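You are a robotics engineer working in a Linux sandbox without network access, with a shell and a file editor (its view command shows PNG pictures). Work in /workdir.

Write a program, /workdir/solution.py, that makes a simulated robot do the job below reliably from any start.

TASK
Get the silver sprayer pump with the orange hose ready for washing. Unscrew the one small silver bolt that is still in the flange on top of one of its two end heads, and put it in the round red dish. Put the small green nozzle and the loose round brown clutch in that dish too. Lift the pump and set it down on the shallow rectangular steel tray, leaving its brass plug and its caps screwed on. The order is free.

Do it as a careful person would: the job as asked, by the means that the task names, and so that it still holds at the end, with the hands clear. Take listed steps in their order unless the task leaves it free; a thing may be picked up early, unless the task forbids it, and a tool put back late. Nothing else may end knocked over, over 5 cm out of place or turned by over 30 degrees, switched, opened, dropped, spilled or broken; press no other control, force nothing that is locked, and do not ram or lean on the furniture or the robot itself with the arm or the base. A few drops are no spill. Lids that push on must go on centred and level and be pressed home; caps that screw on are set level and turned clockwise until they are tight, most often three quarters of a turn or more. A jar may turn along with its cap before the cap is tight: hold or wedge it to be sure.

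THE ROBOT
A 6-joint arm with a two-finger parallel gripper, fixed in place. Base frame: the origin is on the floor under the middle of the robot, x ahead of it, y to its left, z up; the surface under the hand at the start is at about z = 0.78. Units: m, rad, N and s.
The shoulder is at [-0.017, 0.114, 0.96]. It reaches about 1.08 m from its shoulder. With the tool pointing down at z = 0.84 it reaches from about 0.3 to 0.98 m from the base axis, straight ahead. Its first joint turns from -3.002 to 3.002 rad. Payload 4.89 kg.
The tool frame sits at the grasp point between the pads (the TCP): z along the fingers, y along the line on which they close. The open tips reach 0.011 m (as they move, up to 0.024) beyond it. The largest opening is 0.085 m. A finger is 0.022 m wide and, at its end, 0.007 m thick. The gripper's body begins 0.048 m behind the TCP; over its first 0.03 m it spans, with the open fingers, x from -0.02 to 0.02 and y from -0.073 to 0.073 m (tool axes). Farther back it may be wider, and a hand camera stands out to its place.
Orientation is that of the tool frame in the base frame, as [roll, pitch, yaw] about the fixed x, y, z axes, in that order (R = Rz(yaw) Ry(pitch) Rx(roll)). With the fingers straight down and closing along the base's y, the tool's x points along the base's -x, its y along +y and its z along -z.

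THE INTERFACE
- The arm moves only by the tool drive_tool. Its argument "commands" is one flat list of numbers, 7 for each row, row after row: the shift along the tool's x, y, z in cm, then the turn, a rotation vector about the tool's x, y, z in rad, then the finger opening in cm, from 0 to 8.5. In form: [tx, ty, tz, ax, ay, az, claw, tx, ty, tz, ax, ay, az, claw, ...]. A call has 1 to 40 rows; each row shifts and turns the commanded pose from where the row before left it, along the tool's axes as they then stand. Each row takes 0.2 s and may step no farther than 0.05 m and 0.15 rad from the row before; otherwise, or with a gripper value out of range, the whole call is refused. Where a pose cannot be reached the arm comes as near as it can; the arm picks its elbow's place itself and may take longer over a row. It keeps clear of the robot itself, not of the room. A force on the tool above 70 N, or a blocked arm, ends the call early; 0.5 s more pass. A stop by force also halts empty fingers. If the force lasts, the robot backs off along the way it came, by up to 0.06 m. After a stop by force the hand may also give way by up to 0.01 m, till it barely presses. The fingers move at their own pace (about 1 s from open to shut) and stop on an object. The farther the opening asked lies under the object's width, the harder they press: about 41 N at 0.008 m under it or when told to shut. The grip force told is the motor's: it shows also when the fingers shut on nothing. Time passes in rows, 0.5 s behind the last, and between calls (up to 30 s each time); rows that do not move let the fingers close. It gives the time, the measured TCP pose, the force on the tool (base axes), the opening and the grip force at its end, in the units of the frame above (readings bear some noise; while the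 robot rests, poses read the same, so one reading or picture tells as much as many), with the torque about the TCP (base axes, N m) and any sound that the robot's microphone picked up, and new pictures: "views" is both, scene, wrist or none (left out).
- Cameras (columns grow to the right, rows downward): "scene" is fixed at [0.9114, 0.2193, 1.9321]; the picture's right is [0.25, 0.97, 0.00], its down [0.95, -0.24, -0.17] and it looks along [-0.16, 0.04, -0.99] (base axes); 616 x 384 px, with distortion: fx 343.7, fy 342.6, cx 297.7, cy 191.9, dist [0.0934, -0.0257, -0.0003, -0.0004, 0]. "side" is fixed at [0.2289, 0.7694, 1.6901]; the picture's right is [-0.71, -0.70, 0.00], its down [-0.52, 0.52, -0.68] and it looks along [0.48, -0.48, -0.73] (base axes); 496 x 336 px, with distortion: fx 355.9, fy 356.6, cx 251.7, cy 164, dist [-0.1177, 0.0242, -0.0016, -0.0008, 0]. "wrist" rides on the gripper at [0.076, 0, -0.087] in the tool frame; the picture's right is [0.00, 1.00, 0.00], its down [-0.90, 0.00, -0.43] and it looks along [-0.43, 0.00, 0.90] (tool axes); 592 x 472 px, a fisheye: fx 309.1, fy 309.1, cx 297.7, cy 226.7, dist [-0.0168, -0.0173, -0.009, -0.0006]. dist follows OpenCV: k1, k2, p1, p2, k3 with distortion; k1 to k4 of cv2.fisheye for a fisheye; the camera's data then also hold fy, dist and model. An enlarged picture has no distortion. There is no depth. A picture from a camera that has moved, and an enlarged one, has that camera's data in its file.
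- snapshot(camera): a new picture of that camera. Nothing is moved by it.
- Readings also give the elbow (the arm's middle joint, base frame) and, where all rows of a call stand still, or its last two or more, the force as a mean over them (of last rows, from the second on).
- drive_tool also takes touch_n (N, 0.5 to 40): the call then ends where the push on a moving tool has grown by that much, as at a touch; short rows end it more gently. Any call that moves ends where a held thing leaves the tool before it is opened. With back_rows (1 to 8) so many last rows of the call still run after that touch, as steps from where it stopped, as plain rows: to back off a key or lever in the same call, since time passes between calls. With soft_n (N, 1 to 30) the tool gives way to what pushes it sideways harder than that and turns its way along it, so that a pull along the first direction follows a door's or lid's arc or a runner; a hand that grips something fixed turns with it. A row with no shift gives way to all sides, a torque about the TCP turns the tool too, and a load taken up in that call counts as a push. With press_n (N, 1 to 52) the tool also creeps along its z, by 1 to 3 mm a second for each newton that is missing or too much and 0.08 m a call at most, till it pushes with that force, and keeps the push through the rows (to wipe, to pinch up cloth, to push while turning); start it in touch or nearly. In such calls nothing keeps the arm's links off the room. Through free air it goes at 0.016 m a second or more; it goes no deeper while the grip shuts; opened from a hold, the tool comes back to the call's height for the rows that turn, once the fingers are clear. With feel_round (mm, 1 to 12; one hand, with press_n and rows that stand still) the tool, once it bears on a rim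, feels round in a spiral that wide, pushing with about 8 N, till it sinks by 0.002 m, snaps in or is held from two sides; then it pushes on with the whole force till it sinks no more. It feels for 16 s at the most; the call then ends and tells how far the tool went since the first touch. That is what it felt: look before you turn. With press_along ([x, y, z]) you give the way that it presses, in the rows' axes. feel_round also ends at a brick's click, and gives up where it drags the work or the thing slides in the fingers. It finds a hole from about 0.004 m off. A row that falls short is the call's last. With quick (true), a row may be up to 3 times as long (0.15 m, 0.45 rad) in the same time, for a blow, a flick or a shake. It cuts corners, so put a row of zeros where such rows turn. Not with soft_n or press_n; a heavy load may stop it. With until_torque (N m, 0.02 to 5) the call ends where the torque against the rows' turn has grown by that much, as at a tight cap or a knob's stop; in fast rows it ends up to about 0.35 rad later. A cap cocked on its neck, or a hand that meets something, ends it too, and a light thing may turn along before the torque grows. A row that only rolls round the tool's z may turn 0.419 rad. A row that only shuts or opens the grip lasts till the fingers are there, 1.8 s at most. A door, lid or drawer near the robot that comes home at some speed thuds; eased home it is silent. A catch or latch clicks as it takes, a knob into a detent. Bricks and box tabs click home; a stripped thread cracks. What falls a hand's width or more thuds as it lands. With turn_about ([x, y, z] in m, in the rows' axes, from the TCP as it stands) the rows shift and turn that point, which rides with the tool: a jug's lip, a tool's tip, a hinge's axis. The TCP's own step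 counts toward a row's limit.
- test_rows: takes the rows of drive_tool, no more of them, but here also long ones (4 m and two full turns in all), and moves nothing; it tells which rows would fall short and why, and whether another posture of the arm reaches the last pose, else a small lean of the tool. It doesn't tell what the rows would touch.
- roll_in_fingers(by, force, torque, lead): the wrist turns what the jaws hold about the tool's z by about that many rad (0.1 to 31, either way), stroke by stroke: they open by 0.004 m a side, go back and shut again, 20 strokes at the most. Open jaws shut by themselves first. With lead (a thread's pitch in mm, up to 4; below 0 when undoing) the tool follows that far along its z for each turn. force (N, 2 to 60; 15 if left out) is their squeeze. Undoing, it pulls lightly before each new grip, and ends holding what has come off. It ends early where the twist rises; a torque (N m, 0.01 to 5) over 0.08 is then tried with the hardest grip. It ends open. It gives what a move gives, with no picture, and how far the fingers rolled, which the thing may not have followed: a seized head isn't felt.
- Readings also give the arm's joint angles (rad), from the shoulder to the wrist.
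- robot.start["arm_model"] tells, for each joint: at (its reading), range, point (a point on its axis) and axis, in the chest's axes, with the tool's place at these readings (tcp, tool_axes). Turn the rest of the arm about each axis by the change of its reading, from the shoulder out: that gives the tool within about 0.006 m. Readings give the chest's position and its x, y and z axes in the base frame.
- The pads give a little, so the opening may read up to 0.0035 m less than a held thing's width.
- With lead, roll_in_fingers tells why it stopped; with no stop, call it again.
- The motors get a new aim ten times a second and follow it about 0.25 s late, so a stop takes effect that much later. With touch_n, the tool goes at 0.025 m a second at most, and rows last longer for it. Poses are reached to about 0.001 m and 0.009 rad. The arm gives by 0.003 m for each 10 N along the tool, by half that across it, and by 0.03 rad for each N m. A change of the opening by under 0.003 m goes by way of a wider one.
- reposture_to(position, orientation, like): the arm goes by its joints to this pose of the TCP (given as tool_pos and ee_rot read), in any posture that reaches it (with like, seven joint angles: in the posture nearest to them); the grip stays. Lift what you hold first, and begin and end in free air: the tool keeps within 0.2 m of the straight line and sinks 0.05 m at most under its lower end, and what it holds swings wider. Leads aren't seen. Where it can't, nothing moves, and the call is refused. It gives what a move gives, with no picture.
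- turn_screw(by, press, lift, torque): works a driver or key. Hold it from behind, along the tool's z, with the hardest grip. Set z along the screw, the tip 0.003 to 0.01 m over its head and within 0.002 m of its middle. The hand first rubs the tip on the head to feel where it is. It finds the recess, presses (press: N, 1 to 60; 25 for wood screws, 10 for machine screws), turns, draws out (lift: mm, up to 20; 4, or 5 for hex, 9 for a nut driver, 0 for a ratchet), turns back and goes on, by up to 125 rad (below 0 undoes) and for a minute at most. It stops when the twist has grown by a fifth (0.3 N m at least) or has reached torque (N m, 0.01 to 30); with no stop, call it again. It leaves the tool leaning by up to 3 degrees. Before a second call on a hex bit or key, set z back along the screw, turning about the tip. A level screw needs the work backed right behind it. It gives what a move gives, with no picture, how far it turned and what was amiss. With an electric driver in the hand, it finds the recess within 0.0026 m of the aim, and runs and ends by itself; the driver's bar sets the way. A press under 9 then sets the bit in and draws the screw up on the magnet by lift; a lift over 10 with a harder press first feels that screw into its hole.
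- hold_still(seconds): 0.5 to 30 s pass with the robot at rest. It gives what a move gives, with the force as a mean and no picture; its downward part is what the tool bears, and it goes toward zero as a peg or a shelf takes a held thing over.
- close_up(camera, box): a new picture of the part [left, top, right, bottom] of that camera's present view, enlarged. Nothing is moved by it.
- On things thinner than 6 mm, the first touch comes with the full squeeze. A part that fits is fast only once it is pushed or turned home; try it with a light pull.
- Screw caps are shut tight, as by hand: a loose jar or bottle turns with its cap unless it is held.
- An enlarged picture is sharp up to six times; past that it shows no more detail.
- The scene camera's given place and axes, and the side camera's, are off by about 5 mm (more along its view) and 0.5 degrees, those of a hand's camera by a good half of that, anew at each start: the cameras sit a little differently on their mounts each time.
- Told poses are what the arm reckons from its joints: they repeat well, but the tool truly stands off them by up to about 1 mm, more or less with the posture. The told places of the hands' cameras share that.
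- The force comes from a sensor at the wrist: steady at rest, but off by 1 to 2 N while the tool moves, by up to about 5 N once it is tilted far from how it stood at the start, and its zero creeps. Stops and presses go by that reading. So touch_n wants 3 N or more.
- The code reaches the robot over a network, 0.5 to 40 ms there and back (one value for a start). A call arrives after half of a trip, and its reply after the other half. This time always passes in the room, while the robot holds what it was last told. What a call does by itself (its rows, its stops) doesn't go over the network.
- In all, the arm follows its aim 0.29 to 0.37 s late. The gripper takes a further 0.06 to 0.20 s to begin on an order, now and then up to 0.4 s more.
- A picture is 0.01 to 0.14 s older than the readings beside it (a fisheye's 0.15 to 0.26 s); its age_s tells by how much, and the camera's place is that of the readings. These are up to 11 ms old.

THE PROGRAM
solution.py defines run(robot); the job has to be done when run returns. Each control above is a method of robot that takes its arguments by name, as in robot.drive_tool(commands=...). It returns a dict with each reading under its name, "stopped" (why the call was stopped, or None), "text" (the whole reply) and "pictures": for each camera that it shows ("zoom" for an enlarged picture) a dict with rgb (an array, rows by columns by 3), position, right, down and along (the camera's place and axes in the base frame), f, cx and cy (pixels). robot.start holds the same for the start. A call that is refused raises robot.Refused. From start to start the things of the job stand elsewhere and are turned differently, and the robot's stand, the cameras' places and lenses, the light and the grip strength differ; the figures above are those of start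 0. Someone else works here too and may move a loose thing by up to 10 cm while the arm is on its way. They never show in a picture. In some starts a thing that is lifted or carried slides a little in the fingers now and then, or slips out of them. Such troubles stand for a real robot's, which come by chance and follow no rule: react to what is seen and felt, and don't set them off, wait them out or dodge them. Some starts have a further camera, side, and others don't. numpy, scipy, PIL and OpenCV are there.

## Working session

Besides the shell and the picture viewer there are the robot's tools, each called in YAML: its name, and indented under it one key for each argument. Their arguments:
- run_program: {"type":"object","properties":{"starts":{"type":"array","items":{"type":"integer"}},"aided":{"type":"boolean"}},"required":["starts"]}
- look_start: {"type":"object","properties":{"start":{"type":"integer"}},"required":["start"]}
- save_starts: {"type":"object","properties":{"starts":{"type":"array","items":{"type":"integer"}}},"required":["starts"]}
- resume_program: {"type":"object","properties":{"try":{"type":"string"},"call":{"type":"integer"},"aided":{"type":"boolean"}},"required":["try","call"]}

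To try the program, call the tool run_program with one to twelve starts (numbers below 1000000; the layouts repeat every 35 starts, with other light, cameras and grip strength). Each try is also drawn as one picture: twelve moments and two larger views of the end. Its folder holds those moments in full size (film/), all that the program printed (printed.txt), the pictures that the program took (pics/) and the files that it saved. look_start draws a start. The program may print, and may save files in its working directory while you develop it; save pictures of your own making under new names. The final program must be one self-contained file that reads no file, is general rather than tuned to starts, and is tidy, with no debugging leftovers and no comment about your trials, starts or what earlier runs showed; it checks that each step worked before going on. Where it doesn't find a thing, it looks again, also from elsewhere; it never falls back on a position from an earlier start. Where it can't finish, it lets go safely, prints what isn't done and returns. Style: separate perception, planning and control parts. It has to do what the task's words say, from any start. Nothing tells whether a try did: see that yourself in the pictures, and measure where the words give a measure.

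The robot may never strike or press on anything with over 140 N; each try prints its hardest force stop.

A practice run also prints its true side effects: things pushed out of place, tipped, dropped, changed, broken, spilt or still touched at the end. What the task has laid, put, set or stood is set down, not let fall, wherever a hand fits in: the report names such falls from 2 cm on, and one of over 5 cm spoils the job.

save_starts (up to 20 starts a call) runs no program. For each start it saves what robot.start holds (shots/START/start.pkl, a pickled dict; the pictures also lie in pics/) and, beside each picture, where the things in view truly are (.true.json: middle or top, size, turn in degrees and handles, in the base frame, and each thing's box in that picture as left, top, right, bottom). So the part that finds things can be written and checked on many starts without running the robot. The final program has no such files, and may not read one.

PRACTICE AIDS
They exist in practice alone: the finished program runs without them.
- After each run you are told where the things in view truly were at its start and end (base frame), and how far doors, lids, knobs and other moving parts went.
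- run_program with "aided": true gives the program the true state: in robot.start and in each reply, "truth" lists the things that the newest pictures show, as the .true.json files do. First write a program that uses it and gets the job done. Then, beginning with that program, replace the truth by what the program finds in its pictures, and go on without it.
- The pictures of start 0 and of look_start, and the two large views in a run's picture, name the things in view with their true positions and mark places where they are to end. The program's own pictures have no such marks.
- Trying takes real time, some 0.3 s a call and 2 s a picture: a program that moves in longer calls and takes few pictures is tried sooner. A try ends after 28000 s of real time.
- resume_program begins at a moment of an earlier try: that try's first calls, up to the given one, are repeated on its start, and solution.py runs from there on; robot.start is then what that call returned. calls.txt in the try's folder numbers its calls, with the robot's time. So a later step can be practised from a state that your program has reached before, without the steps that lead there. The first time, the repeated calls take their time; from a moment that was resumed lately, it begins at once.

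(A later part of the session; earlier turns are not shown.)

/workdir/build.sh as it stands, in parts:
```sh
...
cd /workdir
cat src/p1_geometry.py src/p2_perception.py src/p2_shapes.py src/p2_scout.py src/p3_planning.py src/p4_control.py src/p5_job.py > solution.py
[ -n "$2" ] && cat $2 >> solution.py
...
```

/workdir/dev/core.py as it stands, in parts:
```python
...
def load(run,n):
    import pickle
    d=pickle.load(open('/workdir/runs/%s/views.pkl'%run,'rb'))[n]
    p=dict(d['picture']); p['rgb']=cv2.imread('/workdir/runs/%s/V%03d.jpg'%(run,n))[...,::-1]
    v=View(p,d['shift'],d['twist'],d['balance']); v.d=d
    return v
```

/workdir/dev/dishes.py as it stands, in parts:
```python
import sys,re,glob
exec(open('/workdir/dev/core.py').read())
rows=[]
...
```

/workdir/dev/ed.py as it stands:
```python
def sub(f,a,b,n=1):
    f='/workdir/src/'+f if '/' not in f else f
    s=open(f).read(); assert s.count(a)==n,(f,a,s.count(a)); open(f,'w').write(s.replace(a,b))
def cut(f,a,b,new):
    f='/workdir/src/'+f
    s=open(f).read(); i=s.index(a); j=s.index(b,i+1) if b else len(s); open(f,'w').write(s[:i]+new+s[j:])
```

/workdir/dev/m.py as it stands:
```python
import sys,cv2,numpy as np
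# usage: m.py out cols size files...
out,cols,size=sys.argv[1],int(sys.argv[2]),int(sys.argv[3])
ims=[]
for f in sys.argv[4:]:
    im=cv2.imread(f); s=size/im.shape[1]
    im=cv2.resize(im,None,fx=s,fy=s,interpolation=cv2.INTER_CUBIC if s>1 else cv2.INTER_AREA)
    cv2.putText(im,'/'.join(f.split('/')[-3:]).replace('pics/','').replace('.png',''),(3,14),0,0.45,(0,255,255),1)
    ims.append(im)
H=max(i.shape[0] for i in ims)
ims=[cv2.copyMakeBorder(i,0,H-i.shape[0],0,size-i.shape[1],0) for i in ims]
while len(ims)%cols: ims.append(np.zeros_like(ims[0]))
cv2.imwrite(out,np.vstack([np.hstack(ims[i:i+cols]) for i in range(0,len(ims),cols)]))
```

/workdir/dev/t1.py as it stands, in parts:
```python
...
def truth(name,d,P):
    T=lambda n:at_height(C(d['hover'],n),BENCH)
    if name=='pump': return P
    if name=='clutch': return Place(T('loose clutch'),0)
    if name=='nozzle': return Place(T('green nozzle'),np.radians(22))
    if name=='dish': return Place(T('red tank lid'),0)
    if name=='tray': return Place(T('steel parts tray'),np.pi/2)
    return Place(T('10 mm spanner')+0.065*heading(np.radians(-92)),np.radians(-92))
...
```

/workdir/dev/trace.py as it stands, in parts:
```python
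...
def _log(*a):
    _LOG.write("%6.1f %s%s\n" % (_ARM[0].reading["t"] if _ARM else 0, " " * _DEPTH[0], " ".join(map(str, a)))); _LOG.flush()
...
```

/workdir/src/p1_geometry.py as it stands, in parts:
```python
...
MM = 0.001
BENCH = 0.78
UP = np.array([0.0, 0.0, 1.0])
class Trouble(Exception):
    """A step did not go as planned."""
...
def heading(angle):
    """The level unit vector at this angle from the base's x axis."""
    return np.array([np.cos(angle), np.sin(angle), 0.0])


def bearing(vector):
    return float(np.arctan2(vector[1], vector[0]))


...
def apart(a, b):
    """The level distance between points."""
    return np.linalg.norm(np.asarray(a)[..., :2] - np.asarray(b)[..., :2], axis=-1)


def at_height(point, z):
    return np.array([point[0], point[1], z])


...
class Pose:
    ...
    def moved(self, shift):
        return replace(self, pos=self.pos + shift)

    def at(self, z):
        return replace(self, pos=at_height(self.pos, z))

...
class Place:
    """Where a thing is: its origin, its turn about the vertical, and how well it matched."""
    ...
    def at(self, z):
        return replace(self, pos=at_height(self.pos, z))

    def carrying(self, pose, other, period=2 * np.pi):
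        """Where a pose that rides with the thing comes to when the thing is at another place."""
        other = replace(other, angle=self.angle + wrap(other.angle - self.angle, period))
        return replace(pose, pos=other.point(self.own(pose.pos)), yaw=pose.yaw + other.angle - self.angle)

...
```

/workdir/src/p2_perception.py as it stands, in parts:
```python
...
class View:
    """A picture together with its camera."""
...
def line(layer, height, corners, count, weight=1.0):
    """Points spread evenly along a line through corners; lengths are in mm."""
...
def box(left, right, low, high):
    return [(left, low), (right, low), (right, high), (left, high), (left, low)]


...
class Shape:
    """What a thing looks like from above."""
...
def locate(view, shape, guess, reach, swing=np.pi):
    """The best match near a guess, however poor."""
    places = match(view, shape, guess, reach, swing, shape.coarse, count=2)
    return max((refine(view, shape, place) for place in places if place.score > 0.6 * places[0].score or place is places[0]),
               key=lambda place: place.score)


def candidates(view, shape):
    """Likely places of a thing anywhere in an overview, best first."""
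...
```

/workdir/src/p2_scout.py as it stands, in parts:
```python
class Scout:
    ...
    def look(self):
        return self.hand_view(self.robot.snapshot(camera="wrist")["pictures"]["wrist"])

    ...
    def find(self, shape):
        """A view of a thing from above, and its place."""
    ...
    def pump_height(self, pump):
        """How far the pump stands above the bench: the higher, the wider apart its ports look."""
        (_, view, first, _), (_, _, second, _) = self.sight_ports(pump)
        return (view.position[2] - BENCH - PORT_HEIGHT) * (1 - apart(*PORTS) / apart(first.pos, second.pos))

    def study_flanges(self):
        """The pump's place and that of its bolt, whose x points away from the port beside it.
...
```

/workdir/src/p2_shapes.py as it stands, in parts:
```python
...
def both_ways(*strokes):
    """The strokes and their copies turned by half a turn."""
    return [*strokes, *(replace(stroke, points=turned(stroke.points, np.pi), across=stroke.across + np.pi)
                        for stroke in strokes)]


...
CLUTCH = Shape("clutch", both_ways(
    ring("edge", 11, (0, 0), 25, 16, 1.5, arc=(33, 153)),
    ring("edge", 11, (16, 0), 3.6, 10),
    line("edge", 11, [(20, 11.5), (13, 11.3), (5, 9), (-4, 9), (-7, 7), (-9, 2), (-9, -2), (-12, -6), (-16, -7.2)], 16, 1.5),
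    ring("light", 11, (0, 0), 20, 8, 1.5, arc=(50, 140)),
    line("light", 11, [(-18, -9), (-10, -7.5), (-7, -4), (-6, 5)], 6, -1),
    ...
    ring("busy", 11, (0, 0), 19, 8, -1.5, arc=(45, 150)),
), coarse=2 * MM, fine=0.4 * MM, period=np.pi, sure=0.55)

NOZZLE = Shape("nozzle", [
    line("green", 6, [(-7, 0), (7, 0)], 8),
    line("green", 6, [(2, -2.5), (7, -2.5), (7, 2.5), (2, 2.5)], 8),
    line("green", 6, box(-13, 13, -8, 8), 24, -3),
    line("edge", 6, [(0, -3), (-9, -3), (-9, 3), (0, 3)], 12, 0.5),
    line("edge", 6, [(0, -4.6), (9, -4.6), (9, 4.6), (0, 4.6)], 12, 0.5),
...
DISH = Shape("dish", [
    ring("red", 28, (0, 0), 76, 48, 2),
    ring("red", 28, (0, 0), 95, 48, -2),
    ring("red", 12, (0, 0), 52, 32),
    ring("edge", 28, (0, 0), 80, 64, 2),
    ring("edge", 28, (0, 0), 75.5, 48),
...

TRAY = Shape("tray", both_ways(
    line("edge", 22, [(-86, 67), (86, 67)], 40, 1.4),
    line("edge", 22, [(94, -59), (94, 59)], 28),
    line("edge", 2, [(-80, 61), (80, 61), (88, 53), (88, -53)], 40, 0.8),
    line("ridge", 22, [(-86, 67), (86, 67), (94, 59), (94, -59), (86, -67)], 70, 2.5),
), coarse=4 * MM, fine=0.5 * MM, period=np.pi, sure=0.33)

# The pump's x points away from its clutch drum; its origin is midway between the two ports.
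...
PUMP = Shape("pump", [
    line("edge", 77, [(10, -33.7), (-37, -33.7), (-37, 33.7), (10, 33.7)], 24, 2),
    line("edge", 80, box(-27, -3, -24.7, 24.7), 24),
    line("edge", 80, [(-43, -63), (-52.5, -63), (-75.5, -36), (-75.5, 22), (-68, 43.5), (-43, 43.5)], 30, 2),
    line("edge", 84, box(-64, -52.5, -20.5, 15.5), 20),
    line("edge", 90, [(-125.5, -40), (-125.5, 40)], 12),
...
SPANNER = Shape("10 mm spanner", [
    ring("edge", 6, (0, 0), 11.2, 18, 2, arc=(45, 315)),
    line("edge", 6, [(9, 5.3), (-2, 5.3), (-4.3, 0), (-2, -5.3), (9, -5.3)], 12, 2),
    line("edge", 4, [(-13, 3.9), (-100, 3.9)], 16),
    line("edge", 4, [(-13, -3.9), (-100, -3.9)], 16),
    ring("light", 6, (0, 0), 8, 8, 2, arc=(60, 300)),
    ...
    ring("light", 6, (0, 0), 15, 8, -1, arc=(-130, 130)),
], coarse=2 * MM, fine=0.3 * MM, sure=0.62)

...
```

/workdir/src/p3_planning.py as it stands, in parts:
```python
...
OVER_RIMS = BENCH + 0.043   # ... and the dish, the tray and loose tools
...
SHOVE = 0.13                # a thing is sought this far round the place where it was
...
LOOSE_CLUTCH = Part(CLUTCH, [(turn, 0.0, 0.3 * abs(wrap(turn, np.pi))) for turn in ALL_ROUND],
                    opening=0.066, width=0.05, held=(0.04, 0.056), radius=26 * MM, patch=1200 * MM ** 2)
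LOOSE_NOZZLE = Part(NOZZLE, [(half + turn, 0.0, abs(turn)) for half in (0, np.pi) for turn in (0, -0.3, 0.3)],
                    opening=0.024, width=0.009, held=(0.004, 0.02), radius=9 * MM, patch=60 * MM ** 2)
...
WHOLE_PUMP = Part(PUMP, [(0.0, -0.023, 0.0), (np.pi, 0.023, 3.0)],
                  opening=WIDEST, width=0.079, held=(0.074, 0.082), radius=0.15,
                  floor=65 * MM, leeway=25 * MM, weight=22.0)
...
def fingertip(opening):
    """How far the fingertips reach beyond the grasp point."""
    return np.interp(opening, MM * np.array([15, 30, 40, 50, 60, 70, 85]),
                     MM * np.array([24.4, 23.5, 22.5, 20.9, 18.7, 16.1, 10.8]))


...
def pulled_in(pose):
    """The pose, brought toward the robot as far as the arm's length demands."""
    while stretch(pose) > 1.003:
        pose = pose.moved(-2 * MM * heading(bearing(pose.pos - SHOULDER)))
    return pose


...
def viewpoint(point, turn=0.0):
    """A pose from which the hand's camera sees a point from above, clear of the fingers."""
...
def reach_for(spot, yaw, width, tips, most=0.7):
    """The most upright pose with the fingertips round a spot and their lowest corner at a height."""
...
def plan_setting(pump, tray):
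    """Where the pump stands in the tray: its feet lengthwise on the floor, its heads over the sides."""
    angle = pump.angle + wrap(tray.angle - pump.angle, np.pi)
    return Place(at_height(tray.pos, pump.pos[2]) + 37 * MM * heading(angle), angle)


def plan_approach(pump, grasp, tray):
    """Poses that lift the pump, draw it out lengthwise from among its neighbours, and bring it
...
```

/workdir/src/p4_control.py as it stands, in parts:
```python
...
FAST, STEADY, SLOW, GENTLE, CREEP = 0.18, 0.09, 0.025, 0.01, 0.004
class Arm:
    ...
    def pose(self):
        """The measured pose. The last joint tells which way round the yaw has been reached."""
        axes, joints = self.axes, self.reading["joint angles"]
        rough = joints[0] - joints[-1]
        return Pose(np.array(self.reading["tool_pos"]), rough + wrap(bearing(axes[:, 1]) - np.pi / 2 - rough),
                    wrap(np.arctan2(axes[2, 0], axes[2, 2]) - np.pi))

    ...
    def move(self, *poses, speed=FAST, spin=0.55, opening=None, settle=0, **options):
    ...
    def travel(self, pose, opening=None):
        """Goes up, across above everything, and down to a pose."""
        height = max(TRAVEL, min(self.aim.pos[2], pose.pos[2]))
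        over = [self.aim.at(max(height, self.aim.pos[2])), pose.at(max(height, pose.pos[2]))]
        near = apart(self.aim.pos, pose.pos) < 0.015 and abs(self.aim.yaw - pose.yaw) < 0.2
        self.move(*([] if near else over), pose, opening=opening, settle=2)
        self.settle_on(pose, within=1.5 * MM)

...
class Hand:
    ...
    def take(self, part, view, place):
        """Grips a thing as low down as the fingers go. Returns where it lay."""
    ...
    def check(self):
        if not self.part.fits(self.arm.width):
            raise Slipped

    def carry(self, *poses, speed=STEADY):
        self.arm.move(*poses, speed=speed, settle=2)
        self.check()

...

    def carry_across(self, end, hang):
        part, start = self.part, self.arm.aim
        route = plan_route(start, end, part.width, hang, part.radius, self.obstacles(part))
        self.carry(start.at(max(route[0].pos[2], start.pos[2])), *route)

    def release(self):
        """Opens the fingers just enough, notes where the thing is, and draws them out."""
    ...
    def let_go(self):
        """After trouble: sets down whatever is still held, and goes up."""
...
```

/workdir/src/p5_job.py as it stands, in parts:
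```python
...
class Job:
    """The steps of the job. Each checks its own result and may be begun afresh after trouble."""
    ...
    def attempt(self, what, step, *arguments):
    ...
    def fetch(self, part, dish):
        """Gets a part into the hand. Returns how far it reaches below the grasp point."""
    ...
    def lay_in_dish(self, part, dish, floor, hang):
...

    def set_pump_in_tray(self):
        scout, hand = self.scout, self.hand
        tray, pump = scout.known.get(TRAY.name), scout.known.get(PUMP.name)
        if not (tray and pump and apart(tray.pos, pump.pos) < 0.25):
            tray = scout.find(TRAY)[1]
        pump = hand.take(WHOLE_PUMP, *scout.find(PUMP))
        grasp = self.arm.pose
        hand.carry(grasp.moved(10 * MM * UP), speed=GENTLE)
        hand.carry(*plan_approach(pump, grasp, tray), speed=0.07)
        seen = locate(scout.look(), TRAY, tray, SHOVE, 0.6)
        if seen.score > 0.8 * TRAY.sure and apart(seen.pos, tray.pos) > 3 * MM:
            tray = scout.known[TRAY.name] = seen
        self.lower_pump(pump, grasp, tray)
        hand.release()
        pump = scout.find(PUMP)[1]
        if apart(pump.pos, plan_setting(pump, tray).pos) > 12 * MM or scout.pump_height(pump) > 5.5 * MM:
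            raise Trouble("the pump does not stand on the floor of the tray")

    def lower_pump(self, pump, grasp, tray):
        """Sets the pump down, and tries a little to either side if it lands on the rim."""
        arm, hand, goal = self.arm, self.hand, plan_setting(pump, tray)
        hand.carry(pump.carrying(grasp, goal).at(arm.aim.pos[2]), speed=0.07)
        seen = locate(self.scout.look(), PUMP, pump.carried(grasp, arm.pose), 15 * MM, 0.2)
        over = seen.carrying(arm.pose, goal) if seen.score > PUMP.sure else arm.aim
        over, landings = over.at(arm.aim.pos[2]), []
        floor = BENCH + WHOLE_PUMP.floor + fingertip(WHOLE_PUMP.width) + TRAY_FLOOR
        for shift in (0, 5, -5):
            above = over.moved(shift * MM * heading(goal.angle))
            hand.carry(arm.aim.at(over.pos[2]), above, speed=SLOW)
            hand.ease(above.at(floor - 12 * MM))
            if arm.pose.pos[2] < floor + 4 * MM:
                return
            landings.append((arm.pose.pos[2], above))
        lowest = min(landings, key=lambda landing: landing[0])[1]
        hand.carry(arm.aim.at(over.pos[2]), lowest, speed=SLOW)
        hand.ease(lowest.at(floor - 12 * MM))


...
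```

View /workdir/v/a.png

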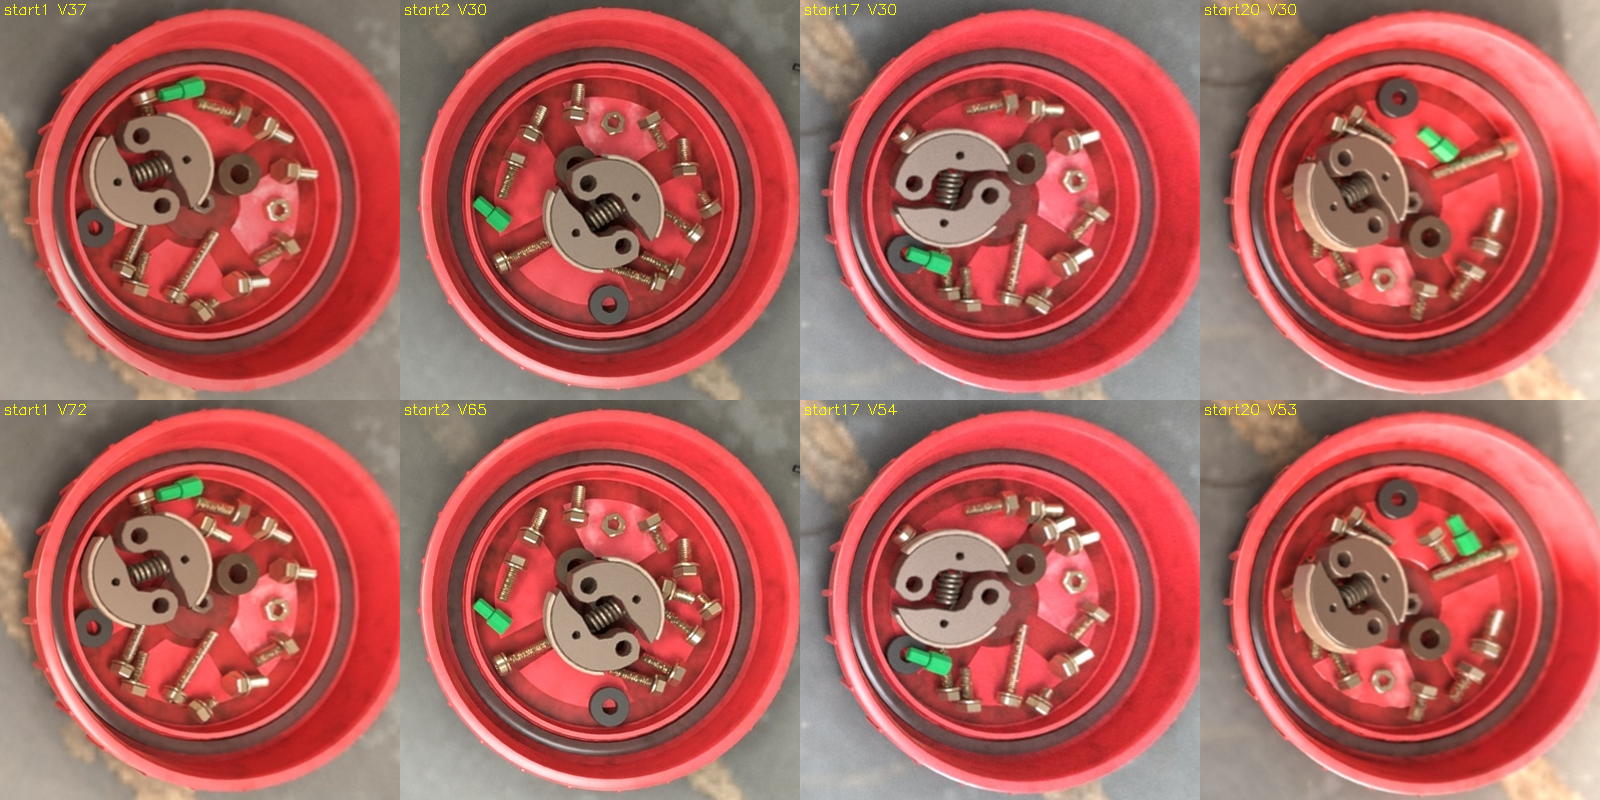

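```bash
cd /workdir; grep "locate V[0-9]* tray" runs/029_start{2,17,20}/log.txt runs/02[56]*/log.txt | cut -c6-150 | awk '{$2="";print}' | cut -c1-140; cat dev/t3.py | head -40; cat dev/dump.py
```

```text
029_start2/log.txt:  locate V68 tray P(667.3 42.9 780.0 a14.4 s0.28) 0.13 -> P(693.4 -83.3 780.0 a15.3 s0.27)
029_start2/log.txt:  locate V69 tray P(693.4 -83.3 780.0 a15.3 s0.27) 0.13 -> P(656.1 38.4 780.0 a17.5 s0.26)
029_start2/log.txt:  locate V70 tray P(656.1 38.4 780.0 a17.5 s0.26) 0.13 -> P(695.1 -82.5 780.0 a15.6 s0.27)
029_start2/log.txt:  locate V71 tray P(695.1 -82.5 780.0 a15.6 s0.27) 0.008 0.3 -> P(694.3 -87.0 780.0 a15.4 s0.28)
029_start2/log.txt:  locate V73 tray P(449.4 228.9 780.0 a90.4 s0.35) 0.13 -> P(448.9 228.9 780.0 a90.0 s0.47)
029_start2/log.txt:  locate V74 tray P(448.9 228.9 780.0 a90.0 s0.47) 0.008 0.3 -> P(449.6 228.9 780.0 a90.0 s0.48)
029_start2/log.txt:  locate V78 tray P(449.6 228.9 780.0 a90.0 s0.48) 0.13 0.6 -> P(448.1 233.2 780.0 a91.0 s0.34)
029_start17/log.txt:  locate V55 tray P(447.3 231.3 780.0 a90.8 s0.40) 0.13 -> P(448.2 230.5 780.0 a90.1 s0.51)
029_start17/log.txt:  locate V56 tray P(448.2 230.5 780.0 a90.1 s0.51) 0.008 0.3 -> P(449.0 230.7 780.0 a90.1 s0.54)
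029_start17/log.txt:  locate V60 tray P(449.0 230.7 780.0 a90.1 s0.54) 0.13 0.6 -> P(451.3 229.1 780.0 a90.8 s0.32)
029_start20/log.txt:  locate V54 tray P(464.8 232.3 780.0 a-90.0 s0.43) 0.13 -> P(449.5 229.3 780.0 a-90.2 s0.48)
029_start20/log.txt:  locate V55 tray P(449.5 229.3 780.0 a-90.2 s0.48) 0.008 0.3 -> P(449.8 229.3 780.0 a-90.1 s0.54)
029_start20/log.txt:  locate V59 tray P(449.8 229.3 780.0 a-90.1 s0.54) 0.13 -> P(449.2 229.4 780.0 a-90.1 s0.46)
029_start20/log.txt:  locate V60 tray P(449.2 229.4 780.0 a-90.1 s0.46) 0.008 0.3 -> P(449.4 229.6 780.0 a-90.1 s0.52)
029_start20/log.txt:  locate V65 tray P(449.4 229.6 780.0 a-90.1 s0.52) 0.13 0.6 -> P(449.9 227.7 780.0 a-89.5 s0.33)
025_start0/log.txt:  locate V56 tray P(458.4 284.0 780.0 a89.6 s0.47) 0.13 -> P(450.4 279.7 780.0 a90.0 s0.52)
025_start0/log.txt:  locate V57 tray P(450.4 279.7 780.0 a90.0 s0.52) 0.008 0.3 -> P(451.0 279.7 780.0 a90.2 s0.57)
025_start0/log.txt:  locate V61 tray P(451.0 279.7 780.0 a90.2 s0.57) 0.13 -> P(450.0 279.6 780.0 a90.0 s0.45)
025_start0/log.txt:  locate V62 tray P(450.0 279.6 780.0 a90.0 s0.45) 0.008 0.3 -> P(450.5 280.2 780.0 a90.0 s0.52)
026_start1/log.txt:  locate V56 tray P(450.6 230.8 780.0 a89.8 s0.47) 0.13 -> P(447.5 230.0 780.0 a90.4 s0.46)
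026_start1/log.txt:  locate V57 tray P(447.5 230.0 780.0 a90.4 s0.46) 0.008 0.3 -> P(448.2 229.5 780.0 a90.0 s0.47)
026_start1/log.txt:  locate V61 tray P(448.2 229.5 780.0 a90.0 s0.47) 0.13 -> P(448.3 228.1 780.0 a90.0 s0.36)
026_start2/log.txt:  locate V156 tray P(667.3 42.9 780.0 a14.4 s0.27) 0.13 -> P(695.3 -87.5 780.0 a15.0 s0.26)
026_start2/log.txt:  locate V157 tray P(695.3 -87.5 780.0 a15.0 s0.26) 0.13 -> P(655.3 42.0 780.0 a16.8 s0.26)
026_start2/log.txt:  locate V158 tray P(655.3 42.0 780.0 a16.8 s0.26) 0.13 -> P(693.8 -83.6 780.0 a15.0 s0.28)
026_start2/log.txt:  locate V159 tray P(693.8 -83.6 780.0 a15.0 s0.28) 0.008 0.3 -> P(694.5 -83.0 780.0 a15.0 s0.29)
026_start2/log.txt:  locate V161 tray P(448.9 228.4 780.0 a90.0 s0.32) 0.13 -> P(449.5 229.1 780.0 a90.0 s0.44)
026_start2/log.txt:  locate V162 tray P(449.5 229.1 780.0 a90.0 s0.44) 0.008 0.3 -> P(449.7 229.1 780.0 a90.0 s0.53)
026_start2/log.txt:  locate V166 tray P(449.7 229.1 780.0 a90.0 s0.53) 0.13 -> P(449.0 228.4 780.0 a90.0 s0.40)
026_start20/log.txt:  locate V192 tray P(464.8 232.3 780.0 a-90.0 s0.41) 0.13 -> P(449.3 229.3 780.0 a-90.0 s0.52)
026_start20/log.txt:  locate V193 tray P(449.3 229.3 780.0 a-90.0 s0.52) 0.008 0.3 -> P(449.5 229.3 780.0 a-90.0 s0.53)
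026_start20/log.txt:  locate V197 tray P(449.5 229.3 780.0 a-90.0 s0.53) 0.13 -> P(448.8 232.0 780.0 a-88.4 s0.33)
026_start9/log.txt:  locate V64 tray P(454.1 231.2 780.0 a-89.6 s0.49) 0.13 -> P(449.1 229.4 780.0 a-90.2 s0.47)
026_start9/log.txt:  locate V65 tray P(449.1 229.4 780.0 a-90.2 s0.47) 0.008 0.3 -> P(450.0 230.1 780.0 a-90.0 s0.53)
026_start9/log.txt:  locate V69 tray P(450.0 230.1 780.0 a-90.0 s0.53) 0.13 -> P(450.7 228.5 780.0 a-89.6 s0.43)
__name__='x'
exec(open('/workdir/dev/t1.py').read())
import json
for k in ('dish','dish_z0','survey1'):
    o=np.array([[*(lambda p,T:[*(p.pos-T.pos)[:2]*1000,p.score])(locate(V[k],DISH,truth('dish',d,P),0.1),truth('dish',d,P))] for s,(V,P,d) in K.items()]); print(k,o.mean(0),o.std(0))
def report(tag,items,sh,centre,reach):
    good=[];bad=[];err=[];t=time.time();miss=[]
    for name,v,T in items:
        c=[refine(v,sh,p) for p in match(v,sh,Place(centre(v)),reach,np.pi,sh.coarse,3)]
        g=[p for p in c if apart(p.pos,T.pos)<0.02]; b=[p for p in c if apart(p.pos,T.pos)>=0.02]
        if g: good.append(g[0].score); err.append(apart(g[0].pos,T.pos)*1000)
        if not g or (b and max(p.score for p in b)>g[0].score): miss.append(name)
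        if b: bad.append(max(p.score for p in b))
    print(tag,sh.name,'t %.1f'%((time.time()-t)/len(items)),'good',np.percentile(good or [0],[0,50]),'bad',np.percentile(bad or [0],[50,100]),'err',np.percentile(err or [0],[50,100]),'miss',miss,flush=True)
for sh in (PUMP,CLUTCH,NOZZLE,DISH,TRAY,SPANNER):
    k='survey1' if sh is DISH else 'tray' if sh is TRAY else 'survey0'
    report(k,[(s,View(d[k]),truth(sh.name,d,P)) for s,(V,P,d) in list(K.items())[:4 if sh is SPANNER else 8]],sh,lambda v:at_height(v.position+[0.1,0,0],BENCH),0.3)
S={}
for s in range(0,40):
    st=pickle.load(open(f'shots/{s}/start.pkl','rb')); T={}
    for f in glob.glob(f'shots/{s}/pics/*.true.json'):
        for t in json.load(open(f))['things']: T[t['name']]=t
    dy=T['sprayer pump']['centre'][1]-0.525
    T['green nozzle']=dict(centre=[0.644,0.41+dy,0]); T['10 mm spanner']=dict(centre=[0.729,0.382+dy,0])
    S[s]=(st,{'hover':{'truth':T}},Place(np.array([0.805,0.5305+dy,BENCH]),0.14))
for cam in ('scene','wrist'):
  for sh in (PUMP,DISH,TRAY,CLUTCH,NOZZLE):
    report(cam,[(s,View(st['pictures'][cam]),truth(sh.name,d,P)) for s,(st,d,P) in list(S.items())[:12 if sh in(PUMP,CLUTCH) else 40] if cam in st['pictures']],sh,lambda v:np.array([0.7,0.2,BENCH]),0.5)
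import pickle,sys,cv2,numpy as np,glob
def tile(ims,cols,w):
    o=[]
    for n,im in ims:
        s=w/im.shape[1]; im=cv2.resize(im,None,fx=s,fy=s,interpolation=cv2.INTER_CUBIC if s>1 else cv2.INTER_AREA)
        cv2.putText(im,n,(3,14),0,0.45,(0,255,255),1); o.append(im)
    H=max(i.shape[0] for i in o); o=[cv2.copyMakeBorder(i,0,H-i.shape[0],0,w-i.shape[1],0) for i in o]
    while len(o)%cols:o.append(np.zeros_like(o[0]))
    return np.vstack([np.hstack(o[i:i+cols]) for i in range(0,len(o),cols)])
def data():
    return {int(f.split('start')[1].split('/')[0]):pickle.load(open(f,'rb')) for f in sorted(glob.glob('runs/02[34]_*/data.pkl'))}
```

```bash
cd /workdir; cat > dev/t7.py <<'E'
exec(open('/workdir/dev/core.py').read())
import json,time,sys
T=lambda y:Place(np.array([0.45,y,BENCH]),np.pi/2)
hover=[('029_start2',73,.23),('029_start17',55,.23),('029_start20',54,.23),('029_start20',59,.23),('025_start0',56,.28),('026_start1',56,.23),('026_start9',64,.23)]
beside=[('029_start2',78,.23),('029_start17',60,.23),('029_start20',65,.23),('026_start1',61,.23),('026_start2',166,.23),('026_start20',197,.23),('026_start9',69,.23)]
false=[('029_start1',75,(.76,-.3)),('029_start1',77,(.76,-.3)),('029_start2',68,(.68,0)),('029_start2',70,(.68,0)),('029_start1',82,(.75,-.26))]
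def mk(w,st): return replace(TRAY,strokes=[s for s in TRAY.strokes if s.layer!='busy']+[line('busy',2,st,40,-w)]) if w else replace(TRAY,strokes=[s for s in TRAY.strokes if s.layer!='busy'])
Z=[(-65,-38),(65,-38),(65,38),(-65,38),(-65,-38),(-30,0),(65,0)]
for name,sh in (('0',mk(0,Z)),('8',mk(8,Z)),('14',mk(14,Z))):
    print(name)
    for tag,L,sw in (('hover',hover,np.pi),('beside',beside,0.6)):
        o=[]
        for r,n,y in L:
            p=locate(load(r,n),sh,T(y),0.13,sw); o.append('%.2f(%.0f)'%(p.score,apart(p.pos,T(y).pos)*1000))
        print(' ',tag,*o)
    print('  false',*['%.2f'%locate(load(r,n),sh,Place(np.array([*c,BENCH])),0.13).score for r,n,c in false])
    good=[];bad=[]
    for s in range(0,40,3):
        st=pickle.load(open(f'shots/{s}/start.pkl','rb'))
        tr=[t for t in json.load(open(f'shots/{s}/pics/000_scene.true.json'))['things'] if t['name']=='steel parts tray'][0]['centre']
        v=View(st['pictures']['scene']); c=candidates(v,replace(sh,sure=0.0))
        good.append(max([p.score for p in c if apart(p.pos,tr)<0.03] or [0])); bad.append(max([p.score for p in c if apart(p.pos,tr)>=0.03] or [0]))
    print('  scene good',np.round(good,2),'bad',np.round(bad,2))
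E
time python3 dev/t7.py; python3 dev/m.py v/a.png 4 440 runs/029_start2/V0{73,78}.jpg runs/029_start17/V060.jpg runs/029_start20/V065.jpg
```

```text
0
  hover 0.42(1) 0.48(2) 0.45(1) 0.47(1) 0.48(1) 0.46(2) 0.45(1)
  beside 0.33(4) 0.31(1) 0.33(3) 0.37(2) 0.36(2) 0.33(3) 0.43(2)
  false 0.42 0.43 0.27 0.28 0.22
  scene good [0.48 0.54 0.4  0.5  0.5  0.48 0.58 0.48 0.29 0.49 0.59 0.58 0.5  0.54] bad [0.36 0.33 0.33 0.32 0.32 0.23 0.23 0.27 0.34 0.29 0.2  0.22 0.33 0.3 ]
8
  hover 0.42(1) 0.48(2) 0.45(1) 0.47(1) 0.48(1) 0.45(2) 0.45(1)
  beside 0.28(15) 0.27(2) 0.26(16) 0.33(12) 0.31(9) 0.26(14) 0.36(2)
  false 0.29 0.28 0.26 0.26 0.13
  scene good [0.48 0.55 0.4  0.5  0.49 0.48 0.58 0.44 0.   0.48 0.58 0.58 0.5  0.53] bad [0.29 0.2  0.21 0.27 0.19 0.19 0.23 0.21 0.22 0.16 0.22 0.23 0.21 0.17]
14
  hover 0.42(1) 0.48(2) 0.44(1) 0.47(1) 0.47(1) 0.45(2) 0.45(1)
  beside 0.27(3) 0.25(1) 0.25(13) 0.35(2) 0.27(9) 0.25(15) 0.33(2)
  false 0.27 0.22 0.26 0.25 0.13
  scene good [0.48 0.54 0.39 0.49 0.47 0.47 0.57 0.42 0.   0.48 0.57 0.58 0.49 0.53] bad [0.25 0.2  0.2  0.27 0.19 0.19 0.23 0.2  0.22 0.16 0.18 0.22 0.2  0.17]
real	1m22.245s
user	1m17.857s
sys	0m5.913s
```

View /workdir/v/a.png

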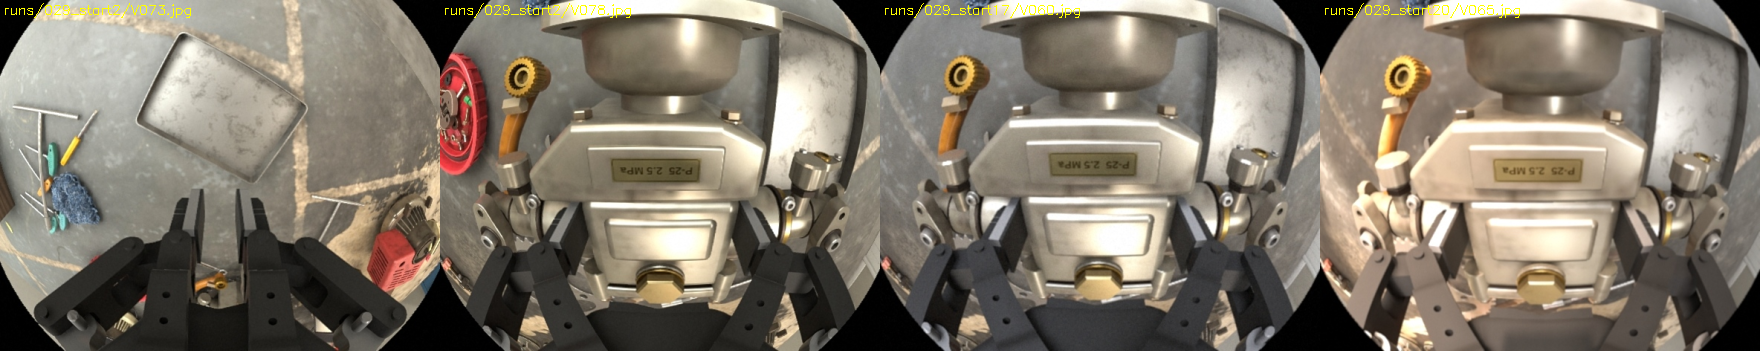

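```bash
cd /workdir; cat > dev/t8.py <<'E'
exec(open('/workdir/dev/core.py').read())
import pickle,re
views=[('029_start1',75),('029_start1',76),('029_start2',68),('029_start2',69)]
for r in ('026_start20','026_start2'):
    D=pickle.load(open('runs/%s/views.pkl'%r,'rb')); seen=[]
    for n,d in enumerate(D):
        p,y,l=d['pose']
        if d['picture'].get('model')=='fisheye' and p[2]>0.99 and all(np.linalg.norm(p-q)>0.08 for q in seen): seen.append(p); views.append((r,n))
print(len(views))
for sh in (CLUTCH,NOZZLE,DISH,PUMP,SPANNER):
    o=[]
    for r,n in views[:(8 if sh is SPANNER else 99)]:
        for p in candidates(load(r,n),sh): o.append((round(p.score,2),r[4:],n,int(p.pos[0]*1000),int(p.pos[1]*1000)))
    g={}
    for s,r,n,x,y in sorted(o,reverse=True):
        k=next((k for k in g if np.hypot(k[0]-x,k[1]-y)<40),None)
        if k is None: g[(x,y)]=(s,r,n)
    print(sh.name,sh.sure,list(g.items())[:9],flush=True)
E
time timeout 560 python3 dev/t8.py
```

```text
36
clutch 0.55 [((883, 188), (0.7, 'start2', 47)), ((645, 320), (0.7, 'start2', 12)), ((482, 642), (0.59, 'start20', 66)), ((662, 660), (0.58, 'start20', 72)), ((1035, -26), (0.58, 'start20', 48)), ((965, 376), (0.57, 'start20', 55)), ((833, 533), (0.56, 'start20', 71)), ((877, 376), (0.55, 'start20', 81)), ((218, 953), (0.55, 'start20', 68))]
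nozzle 0.5 [((644, 358), (0.84, 'start2', 12)), ((926, 209), (0.8, 'start2', 47)), ((1081, 7), (0.78, 'start20', 48)), ((842, 208), (0.47, 'start2', 68)), ((1022, -83), (0.36, 'start1', 76))]
dish 0.45 [((889, 211), (0.75, 'start2', 9)), ((1046, -21), (0.65, 'start20', 9)), ((458, 697), (0.33, 'start20', 72))]
pump 0.33 [((804, 478), (0.52, 'start20', 0)), ((589, 294), (0.45, 'start20', 200)), ((763, 851), (0.27, 'start20', 105)), ((1103, 348), (0.27, 'start20', 56)), ((721, 643), (0.26, 'start20', 104)), ((1163, 196), (0.26, 'start20', 59)), ((807, -254), (0.26, 'start1', 76)), ((504, 932), (0.25, 'start20', 105)), ((857, -348), (0.25, 'start2', 157))]
10 mm spanner 0.62 [((723, 265), (0.65, 'start2', 68)), ((694, 598), (0.58, 'start20', 11)), ((990, -136), (0.54, 'start1', 75)), ((479, 493), (0.51, 'start20', 12)), ((985, -191), (0.51, 'start1', 76)), ((710, -3), (0.49, 'start2', 69)), ((858, 253), (0.47, 'start2', 68)), ((592, -54), (0.47, 'start2', 68)), ((801, -377), (0.47, 'start1', 76))]
real	1m47.345s
user	1m40.704s
sys	0m9.868s
```

```bash
cd /workdir; for n in clutch nozzle "10 mm spanner" pump; do echo "$n: $(grep -h "locate V[0-9]* $n P.* 0.008 0.3" runs/02[569]*/log.txt | sed 's/.* s\([0-9.-]*\)).*/\1/' | tr '\n' ' ')"; done; sed -n '/> loosen_with_spanner/,/> memorise/p' runs/029_start2/log.txt | cut -c1-150 | grep -v "rows [12] "
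```

```text
clutch: 0.76 0.72 0.76 0.73 0.76 0.71 0.78 0.73 0.74 0.72 0.76 0.68 0.75 0.85 0.75 0.70 0.76 0.81 0.76 0.71 0.77 0.74 
nozzle: 0.89 0.83 0.88 0.83 0.89 0.83 0.79 0.78 0.87 0.83 0.88 0.83 0.88 0.84 0.88 0.83 0.88 0.83 0.79 0.76 
10 mm spanner: 0.86 0.78 0.82 0.74 0.83 0.75 0.74 0.80 0.81 0.79 0.83 0.69 0.40 0.78 0.72 0.83 0.74 0.81 0.85 0.77 0.79 
pump: 0.55 0.56 0.56 0.52 0.56 0.50 0.46 0.48 0.56 0.58 0.56 0.50 0.54 0.57 0.57 0.55 0.58 0.54 0.59 0.56 0.57 0.51 0.55 0.55 0.55 0.55 0.51 0.47 0.59 0.55 0.51 0.53 0.48 0.56 0.57 0.53 0.44 0.50 0.58 0.59 0.54 0.50 0.54 0.56 0.57 0.50 0.47 0.55 0.54 0.54 0.51 0.56 0.54 0.44 
 154.3    > loosen_with_spanner  P(804.8 479.2 780.0 a8.2 s0.56) P(842.7 362.3 780.0 a8.2 s0.31) 0.8843
 154.3     locate V45 bolt head P(842.7 362.3 780.0 a8.2 s0.31) 0.002 3.142 -> P(843.0 362.3 780.0 a8.2 s0.55) 
 154.3     > lift_spanner 
 154.3      > find  10 mm spanner
 154.3       candidates V 10 mm spanner -> [] 
 154.3       . #100 rows 18  -> [ 600.2  299.8 1120.1] F[ 0.6 -0.1  0.1] Mz 0.01 w49.9 
 158.8       candidates V46 10 mm spanner -> [P(725.1 266.7 780.0 a-90.9 s0.60) P(693.9 598.7 780.0 a56.6 s0.53) P(477.6 493.6 780.0 a105.9 s0.44)] (2
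 158.8       . #102 rows 8  -> [739.3 314.1 999.9] F[-0.4  0.4  0. ] Mz 0.01 w49.9 
 163.6       locate V47 10 mm spanner P(725.1 266.7 780.0 a-90.9 s0.60) 0.13 -> P(726.3 266.4 780.0 a-91.7 s0.77) 
 163.6       locate V48 10 mm spanner P(726.3 266.4 780.0 a-91.7 s0.77) 0.008 0.3 -> P(726.3 267.2 780.0 a-92.0 s0.85) 
 163.6      find -> [V47 P(726.3 267.2 780.0 a-92.0 s0.85)] 
 163.6      > take  10 mm spanner V47 P(726.3 267.2 780.0 a-92.0 s0.85)
 163.6       plan_grasp 10 mm spanner P(726.3 267.2 780.0 a-92.0 s0.85) V47 arr -> T(728.3 325.1 804.4 y88.0 l0.0) 
 163.6       . #105 rows 17  -> [727.9 324.8 864.5] F[-0.1  0.   0.6] Mz 0.02 w24.0 
 169.6       locate V50 10 mm spanner P(726.3 267.2 780.0 a-92.0 s0.85) 0.008 0.3 -> P(727.1 266.0 780.0 a-91.7 s0.77) 
 171.1       . #109 rows 11 touch -> [728.4 323.9 809.9] F[0.  0.  0.7] Mz 0.01 w24.0 
 174.0       . #110 rows 9 touch -> [728.4 323.9 803.1] F[-0.3  0.4  1. ] Mz 0.01 w24.0 stopped in row 9: the force on the tool changed by as much as 
 177.6       . #112 rows 3  -> [728.6 323.9 804. ] F[-0.1  0.3  0.3] Mz 0.00 w8.4 
 179.5      take -> P(727.1 266.0 780.0 a-91.7 s0.77) 
 179.5      . #113 rows 4  -> [728.5 323.8 807.8] F[-0.2  0.2 -0.4] Mz 0.00 w8.4 
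 181.0      . #114 rows 12  -> [727.2 263.7 909.1] F[-0.2  0.1 -0.8] Mz -0.01 w8.4 
 184.1      > spanner_in_hand  P(727.1 266.0 780.0 a-91.7 s0.77) T(728.9 324.0 803.9 y88.3 l0.0)
 184.1       locate V51 10 mm spanner P(725.1 205.7 885.2 a-92.1 s0.77) 0.012 0.3 -> P(725.1 205.7 885.2 a-92.1 s0.49) 
 184.1      spanner_in_hand -> [P(725.1 205.7 885.2 a-92.1 s0.49) T(727.2 263.7 909.1 y87.9 l0.1)] 
 184.1     lift_spanner -> [P(725.1 205.7 885.2 a-92.1 s0.49) T(727.2 263.7 909.1 y87.9 l0.1)] 
 184.1     > pull_spanner  P(725.1 205.7 885.2 a-92.1 s0.49) T(727.2 263.7 909.1 y87.9 l0.1) [842.7 362.3 880.9] 1.714
 184.1      . #116 rows 31  -> [853.4 285.  880.7] F[-0.1 -0.3  0.3] Mz 0.02 w8.4 
 192.8      . #118 rows 5 press,press -> [853.6 289.6 880.6] F[-0.4  0.1 -0.1] Mz 0.00 w8.4 
 194.5      . #119 rows 5 press,press -> [851.9 294.3 880.6] F[ 0.  -0.7  0.2] Mz 0.00 w8.4 
 196.2      . #120 rows 5 press,press -> [852.  296.9 880.4] F[ 2.3 -0.4  0.2] Mz -0.16 w8.4 
 197.9      . #121 rows 5 press,press -> [851.8 300.  881.1] F[ 1.9  0.2 -0.6] Mz -0.10 w8.4 
 199.6      . #122 rows 5 press,press -> [851.  302.6 880.9] F[ 2.9 -0.4  0.2] Mz -0.19 w8.4 
 201.3      . #123 rows 18  -> [886.7 322.8 880.3] F[ 1.   2.3 -0.1] Mz -0.14 w8.4 
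 205.6      . #124 rows 7  -> [905.1 306.  880.7] F[-0.3  0.6  0.3] Mz 0.00 w8.4 
 207.7     > spanner_in_hand  P(725.1 205.7 885.2 a-92.1 s0.49) T(727.2 263.7 909.1 y87.9 l0.1)
 207.7      locate V52 10 mm spanner P(861.6 344.4 856.8 a-221.4 s0.49) 0.012 0.3 -> P(861.6 343.2 856.8 a-221.4 s0.73) 
 207.7     spanner_in_hand -> [P(861.6 343.2 856.8 a-221.4 s0.73) T(905.1 306.0 880.7 y-41.4 l0.1)] 
 207.7     locate V54 bolt head P(842.7 362.3 780.0 a8.2 s0.31) 0.002 3.142 -> P(841.7 361.6 780.0 a-15.6 s0.45) 
 207.7     > lay_spanner_back  P(861.6 343.2 856.8 a-221.4 s0.73) T(905.1 306.0 880.7 y-41.4 l0.1)
 207.7      . #128 rows 31  -> [725.4 263.  809. ] F[0.  0.4 0.4] Mz 0.01 w8.4 
 215.2      . #129 rows 12 touch -> [727.  323.1 808.7] F[-0.2  0.1 -0.1] Mz -0.01 w8.4 
 218.2      . #130 rows 9 touch -> [726.9 323.3 804.3] F[-0.1  0.4  0.8] Mz 0.02 w8.4 stopped in row 9: the force on the tool changed by as much as wa
 220.8      > release 
 220.8       . #131 rows 3  -> [726.9 323.3 804.3] F[ 0.  -0.2  0.8] Mz 0.01 w16.5 
 222.1       . #132 rows 6  -> [726.6 323.  834. ] F[-0.2  0.1  0.1] Mz -0.01 w16.5 
 224.0    > memorise  [842.7 362.3 780. ] [889.4 211.  780. ]
```

```bash
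cd /workdir; python3 - <<'E'
exec(open('/workdir/dev/ed.py').read())
sub('p2_shapes.py','TRAY = Shape("tray", both_ways(','TRAY_RIM = Shape("tray", both_ways(')
sub('p2_shapes.py','''), coarse=4 * MM, fine=0.5 * MM, period=np.pi, sure=0.33)
''','''), coarse=4 * MM, fine=0.5 * MM, period=np.pi, sure=0.26)

TRAY = replace(TRAY_RIM, sure=0.36, strokes=[
    *TRAY_RIM.strokes, line("busy", 2, [*box(-65, 65, -38, 38), (-30, 0), (65, 0)], 40, -14)])
''')
sub('p2_shapes.py','period=np.pi, sure=0.55)','period=np.pi, sure=0.62)')
sub('p2_shapes.py','fine=0.3 * MM, sure=0.62)','fine=0.3 * MM, sure=0.66)')
sub('p3_planning.py','37 * MM * heading(angle)','42 * MM * heading(angle)')
sub('p4_control.py','''    def carry_across(self''','''    def steer(self, *poses):
        """Carries something so heavy that it would shove aside whatever it met."""
        touched = self.arm.move(*poses, speed=SLOW, spin=0.25, settle=2, touch_n=8)
        self.check()
        if touched:
            raise Trouble(f"the {self.part.shape.name} has met something on its way")

    def carry_across(self''')
cut('p5_job.py','    def set_pump_in_tray','    def lower_pump','''    def set_pump_in_tray(self):
        scout, hand = self.scout, self.hand
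        earlier, pump = scout.known.get(TRAY.name), scout.known.get(PUMP.name)
        covered = earlier and pump and apart(earlier.pos, pump.pos) < 0.25
        tray = earlier if covered else scout.find(TRAY)[1]
        pump = hand.take(WHOLE_PUMP, *scout.find(PUMP))
        grasp = self.arm.pose
        route = plan_approach(pump, grasp, tray)
        hand.carry(grasp.moved(12 * MM * UP), speed=GENTLE)
        hand.steer(*route)
        seen = locate(scout.look(), TRAY_RIM, tray, SHOVE, 0.6)
        if seen.score < TRAY_RIM.sure and not (earlier and apart(earlier.pos, tray.pos) < 7 * MM):
            hand.steer(*route[::-1])
            raise Trouble("the tray is no longer where it was")
        if seen.score >= TRAY_RIM.sure and apart(seen.pos, tray.pos) > 7 * MM:
            tray = scout.known[TRAY.name] = seen
        self.lower_pump(pump, grasp, tray)
        hand.release()
        self.check_pump(tray)

    def check_pump(self, tray):
        pump = self.scout.find(PUMP)[1]
        height = self.scout.pump_height(pump)
        if height < -2 * MM:
            del self.scout.known[TRAY.name]
            raise Trouble("the pump stands on the bare bench")
        if height > 5.5 * MM or apart(pump.pos, plan_setting(pump, tray).pos) > 12 * MM:
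            raise Trouble("the pump does not stand on the floor of the tray")

''')
sub('p5_job.py','hand.carry(pump.carrying(grasp, goal).at(arm.aim.pos[2]), speed=0.07)','hand.steer(pump.carrying(grasp, goal).at(arm.aim.pos[2]))')
sub('p2_scout.py','"""How far the pump stands above the bench: the higher, the wider apart its ports look."""','"""How far the pump stands above where it first stood: the higher, the wider apart its ports look."""')
E
cat > dev/x2.py <<'E'


def run(robot):
    job = Job(robot); arm, scout, hand = job.arm, job.scout, job.hand
    pump, bolt = scout.study_flanges()
    dish, floor = scout.dish()
    rng = np.random.default_rng(int(dish.pos[0] * 1e4))
    for part, name in ((LOOSE_CLUTCH, "loose clutch"), (LOOSE_NOZZLE, "green nozzle")):
        start = None
        for k, u in enumerate((0.15, 0.45, 0.7, 0.8, None)):
            for j in range(2):
                try:
                    job.fetch(part, dish); break
                except Trouble as e:
                    _log("FAILED", e); hand.let_go()
            else: break
            start = arm.pose.pos if start is None else start
            if u is None:
                job.lay_in_dish(part, dish, floor, fingertip(part.width)); break
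            way = (dish.pos - start) * (1, 1, 0)
            u = min(u, 1 - (0.085 + part.radius) / np.linalg.norm(way))
            end = reach_for(start + u * way - 0.03 * way / np.linalg.norm(way), bearing(start + u * way) - 0.4, part.width, OVER_RIMS)
            hand.carry_across(end, fingertip(part.width))
            arm.move(pulled_in(end.moved(0.04 * way / np.linalg.norm(way))), speed=STEADY, opening=part.opening + 0.01)
            hand.let_go()
            arm.travel(viewpoint(at_height(arm.pose.pos, BENCH)))
            _log("TRUTH", [(t["centre"], t.get("yaw"), t.get("tilt")) for t in robot.snapshot(camera="wrist")["truth"] if t["name"] == name])
    job.attempt("pump", job.set_pump_in_tray); hand.let_go()
E
./build.sh dev dev/x2.py
```

```text
(no output)
```

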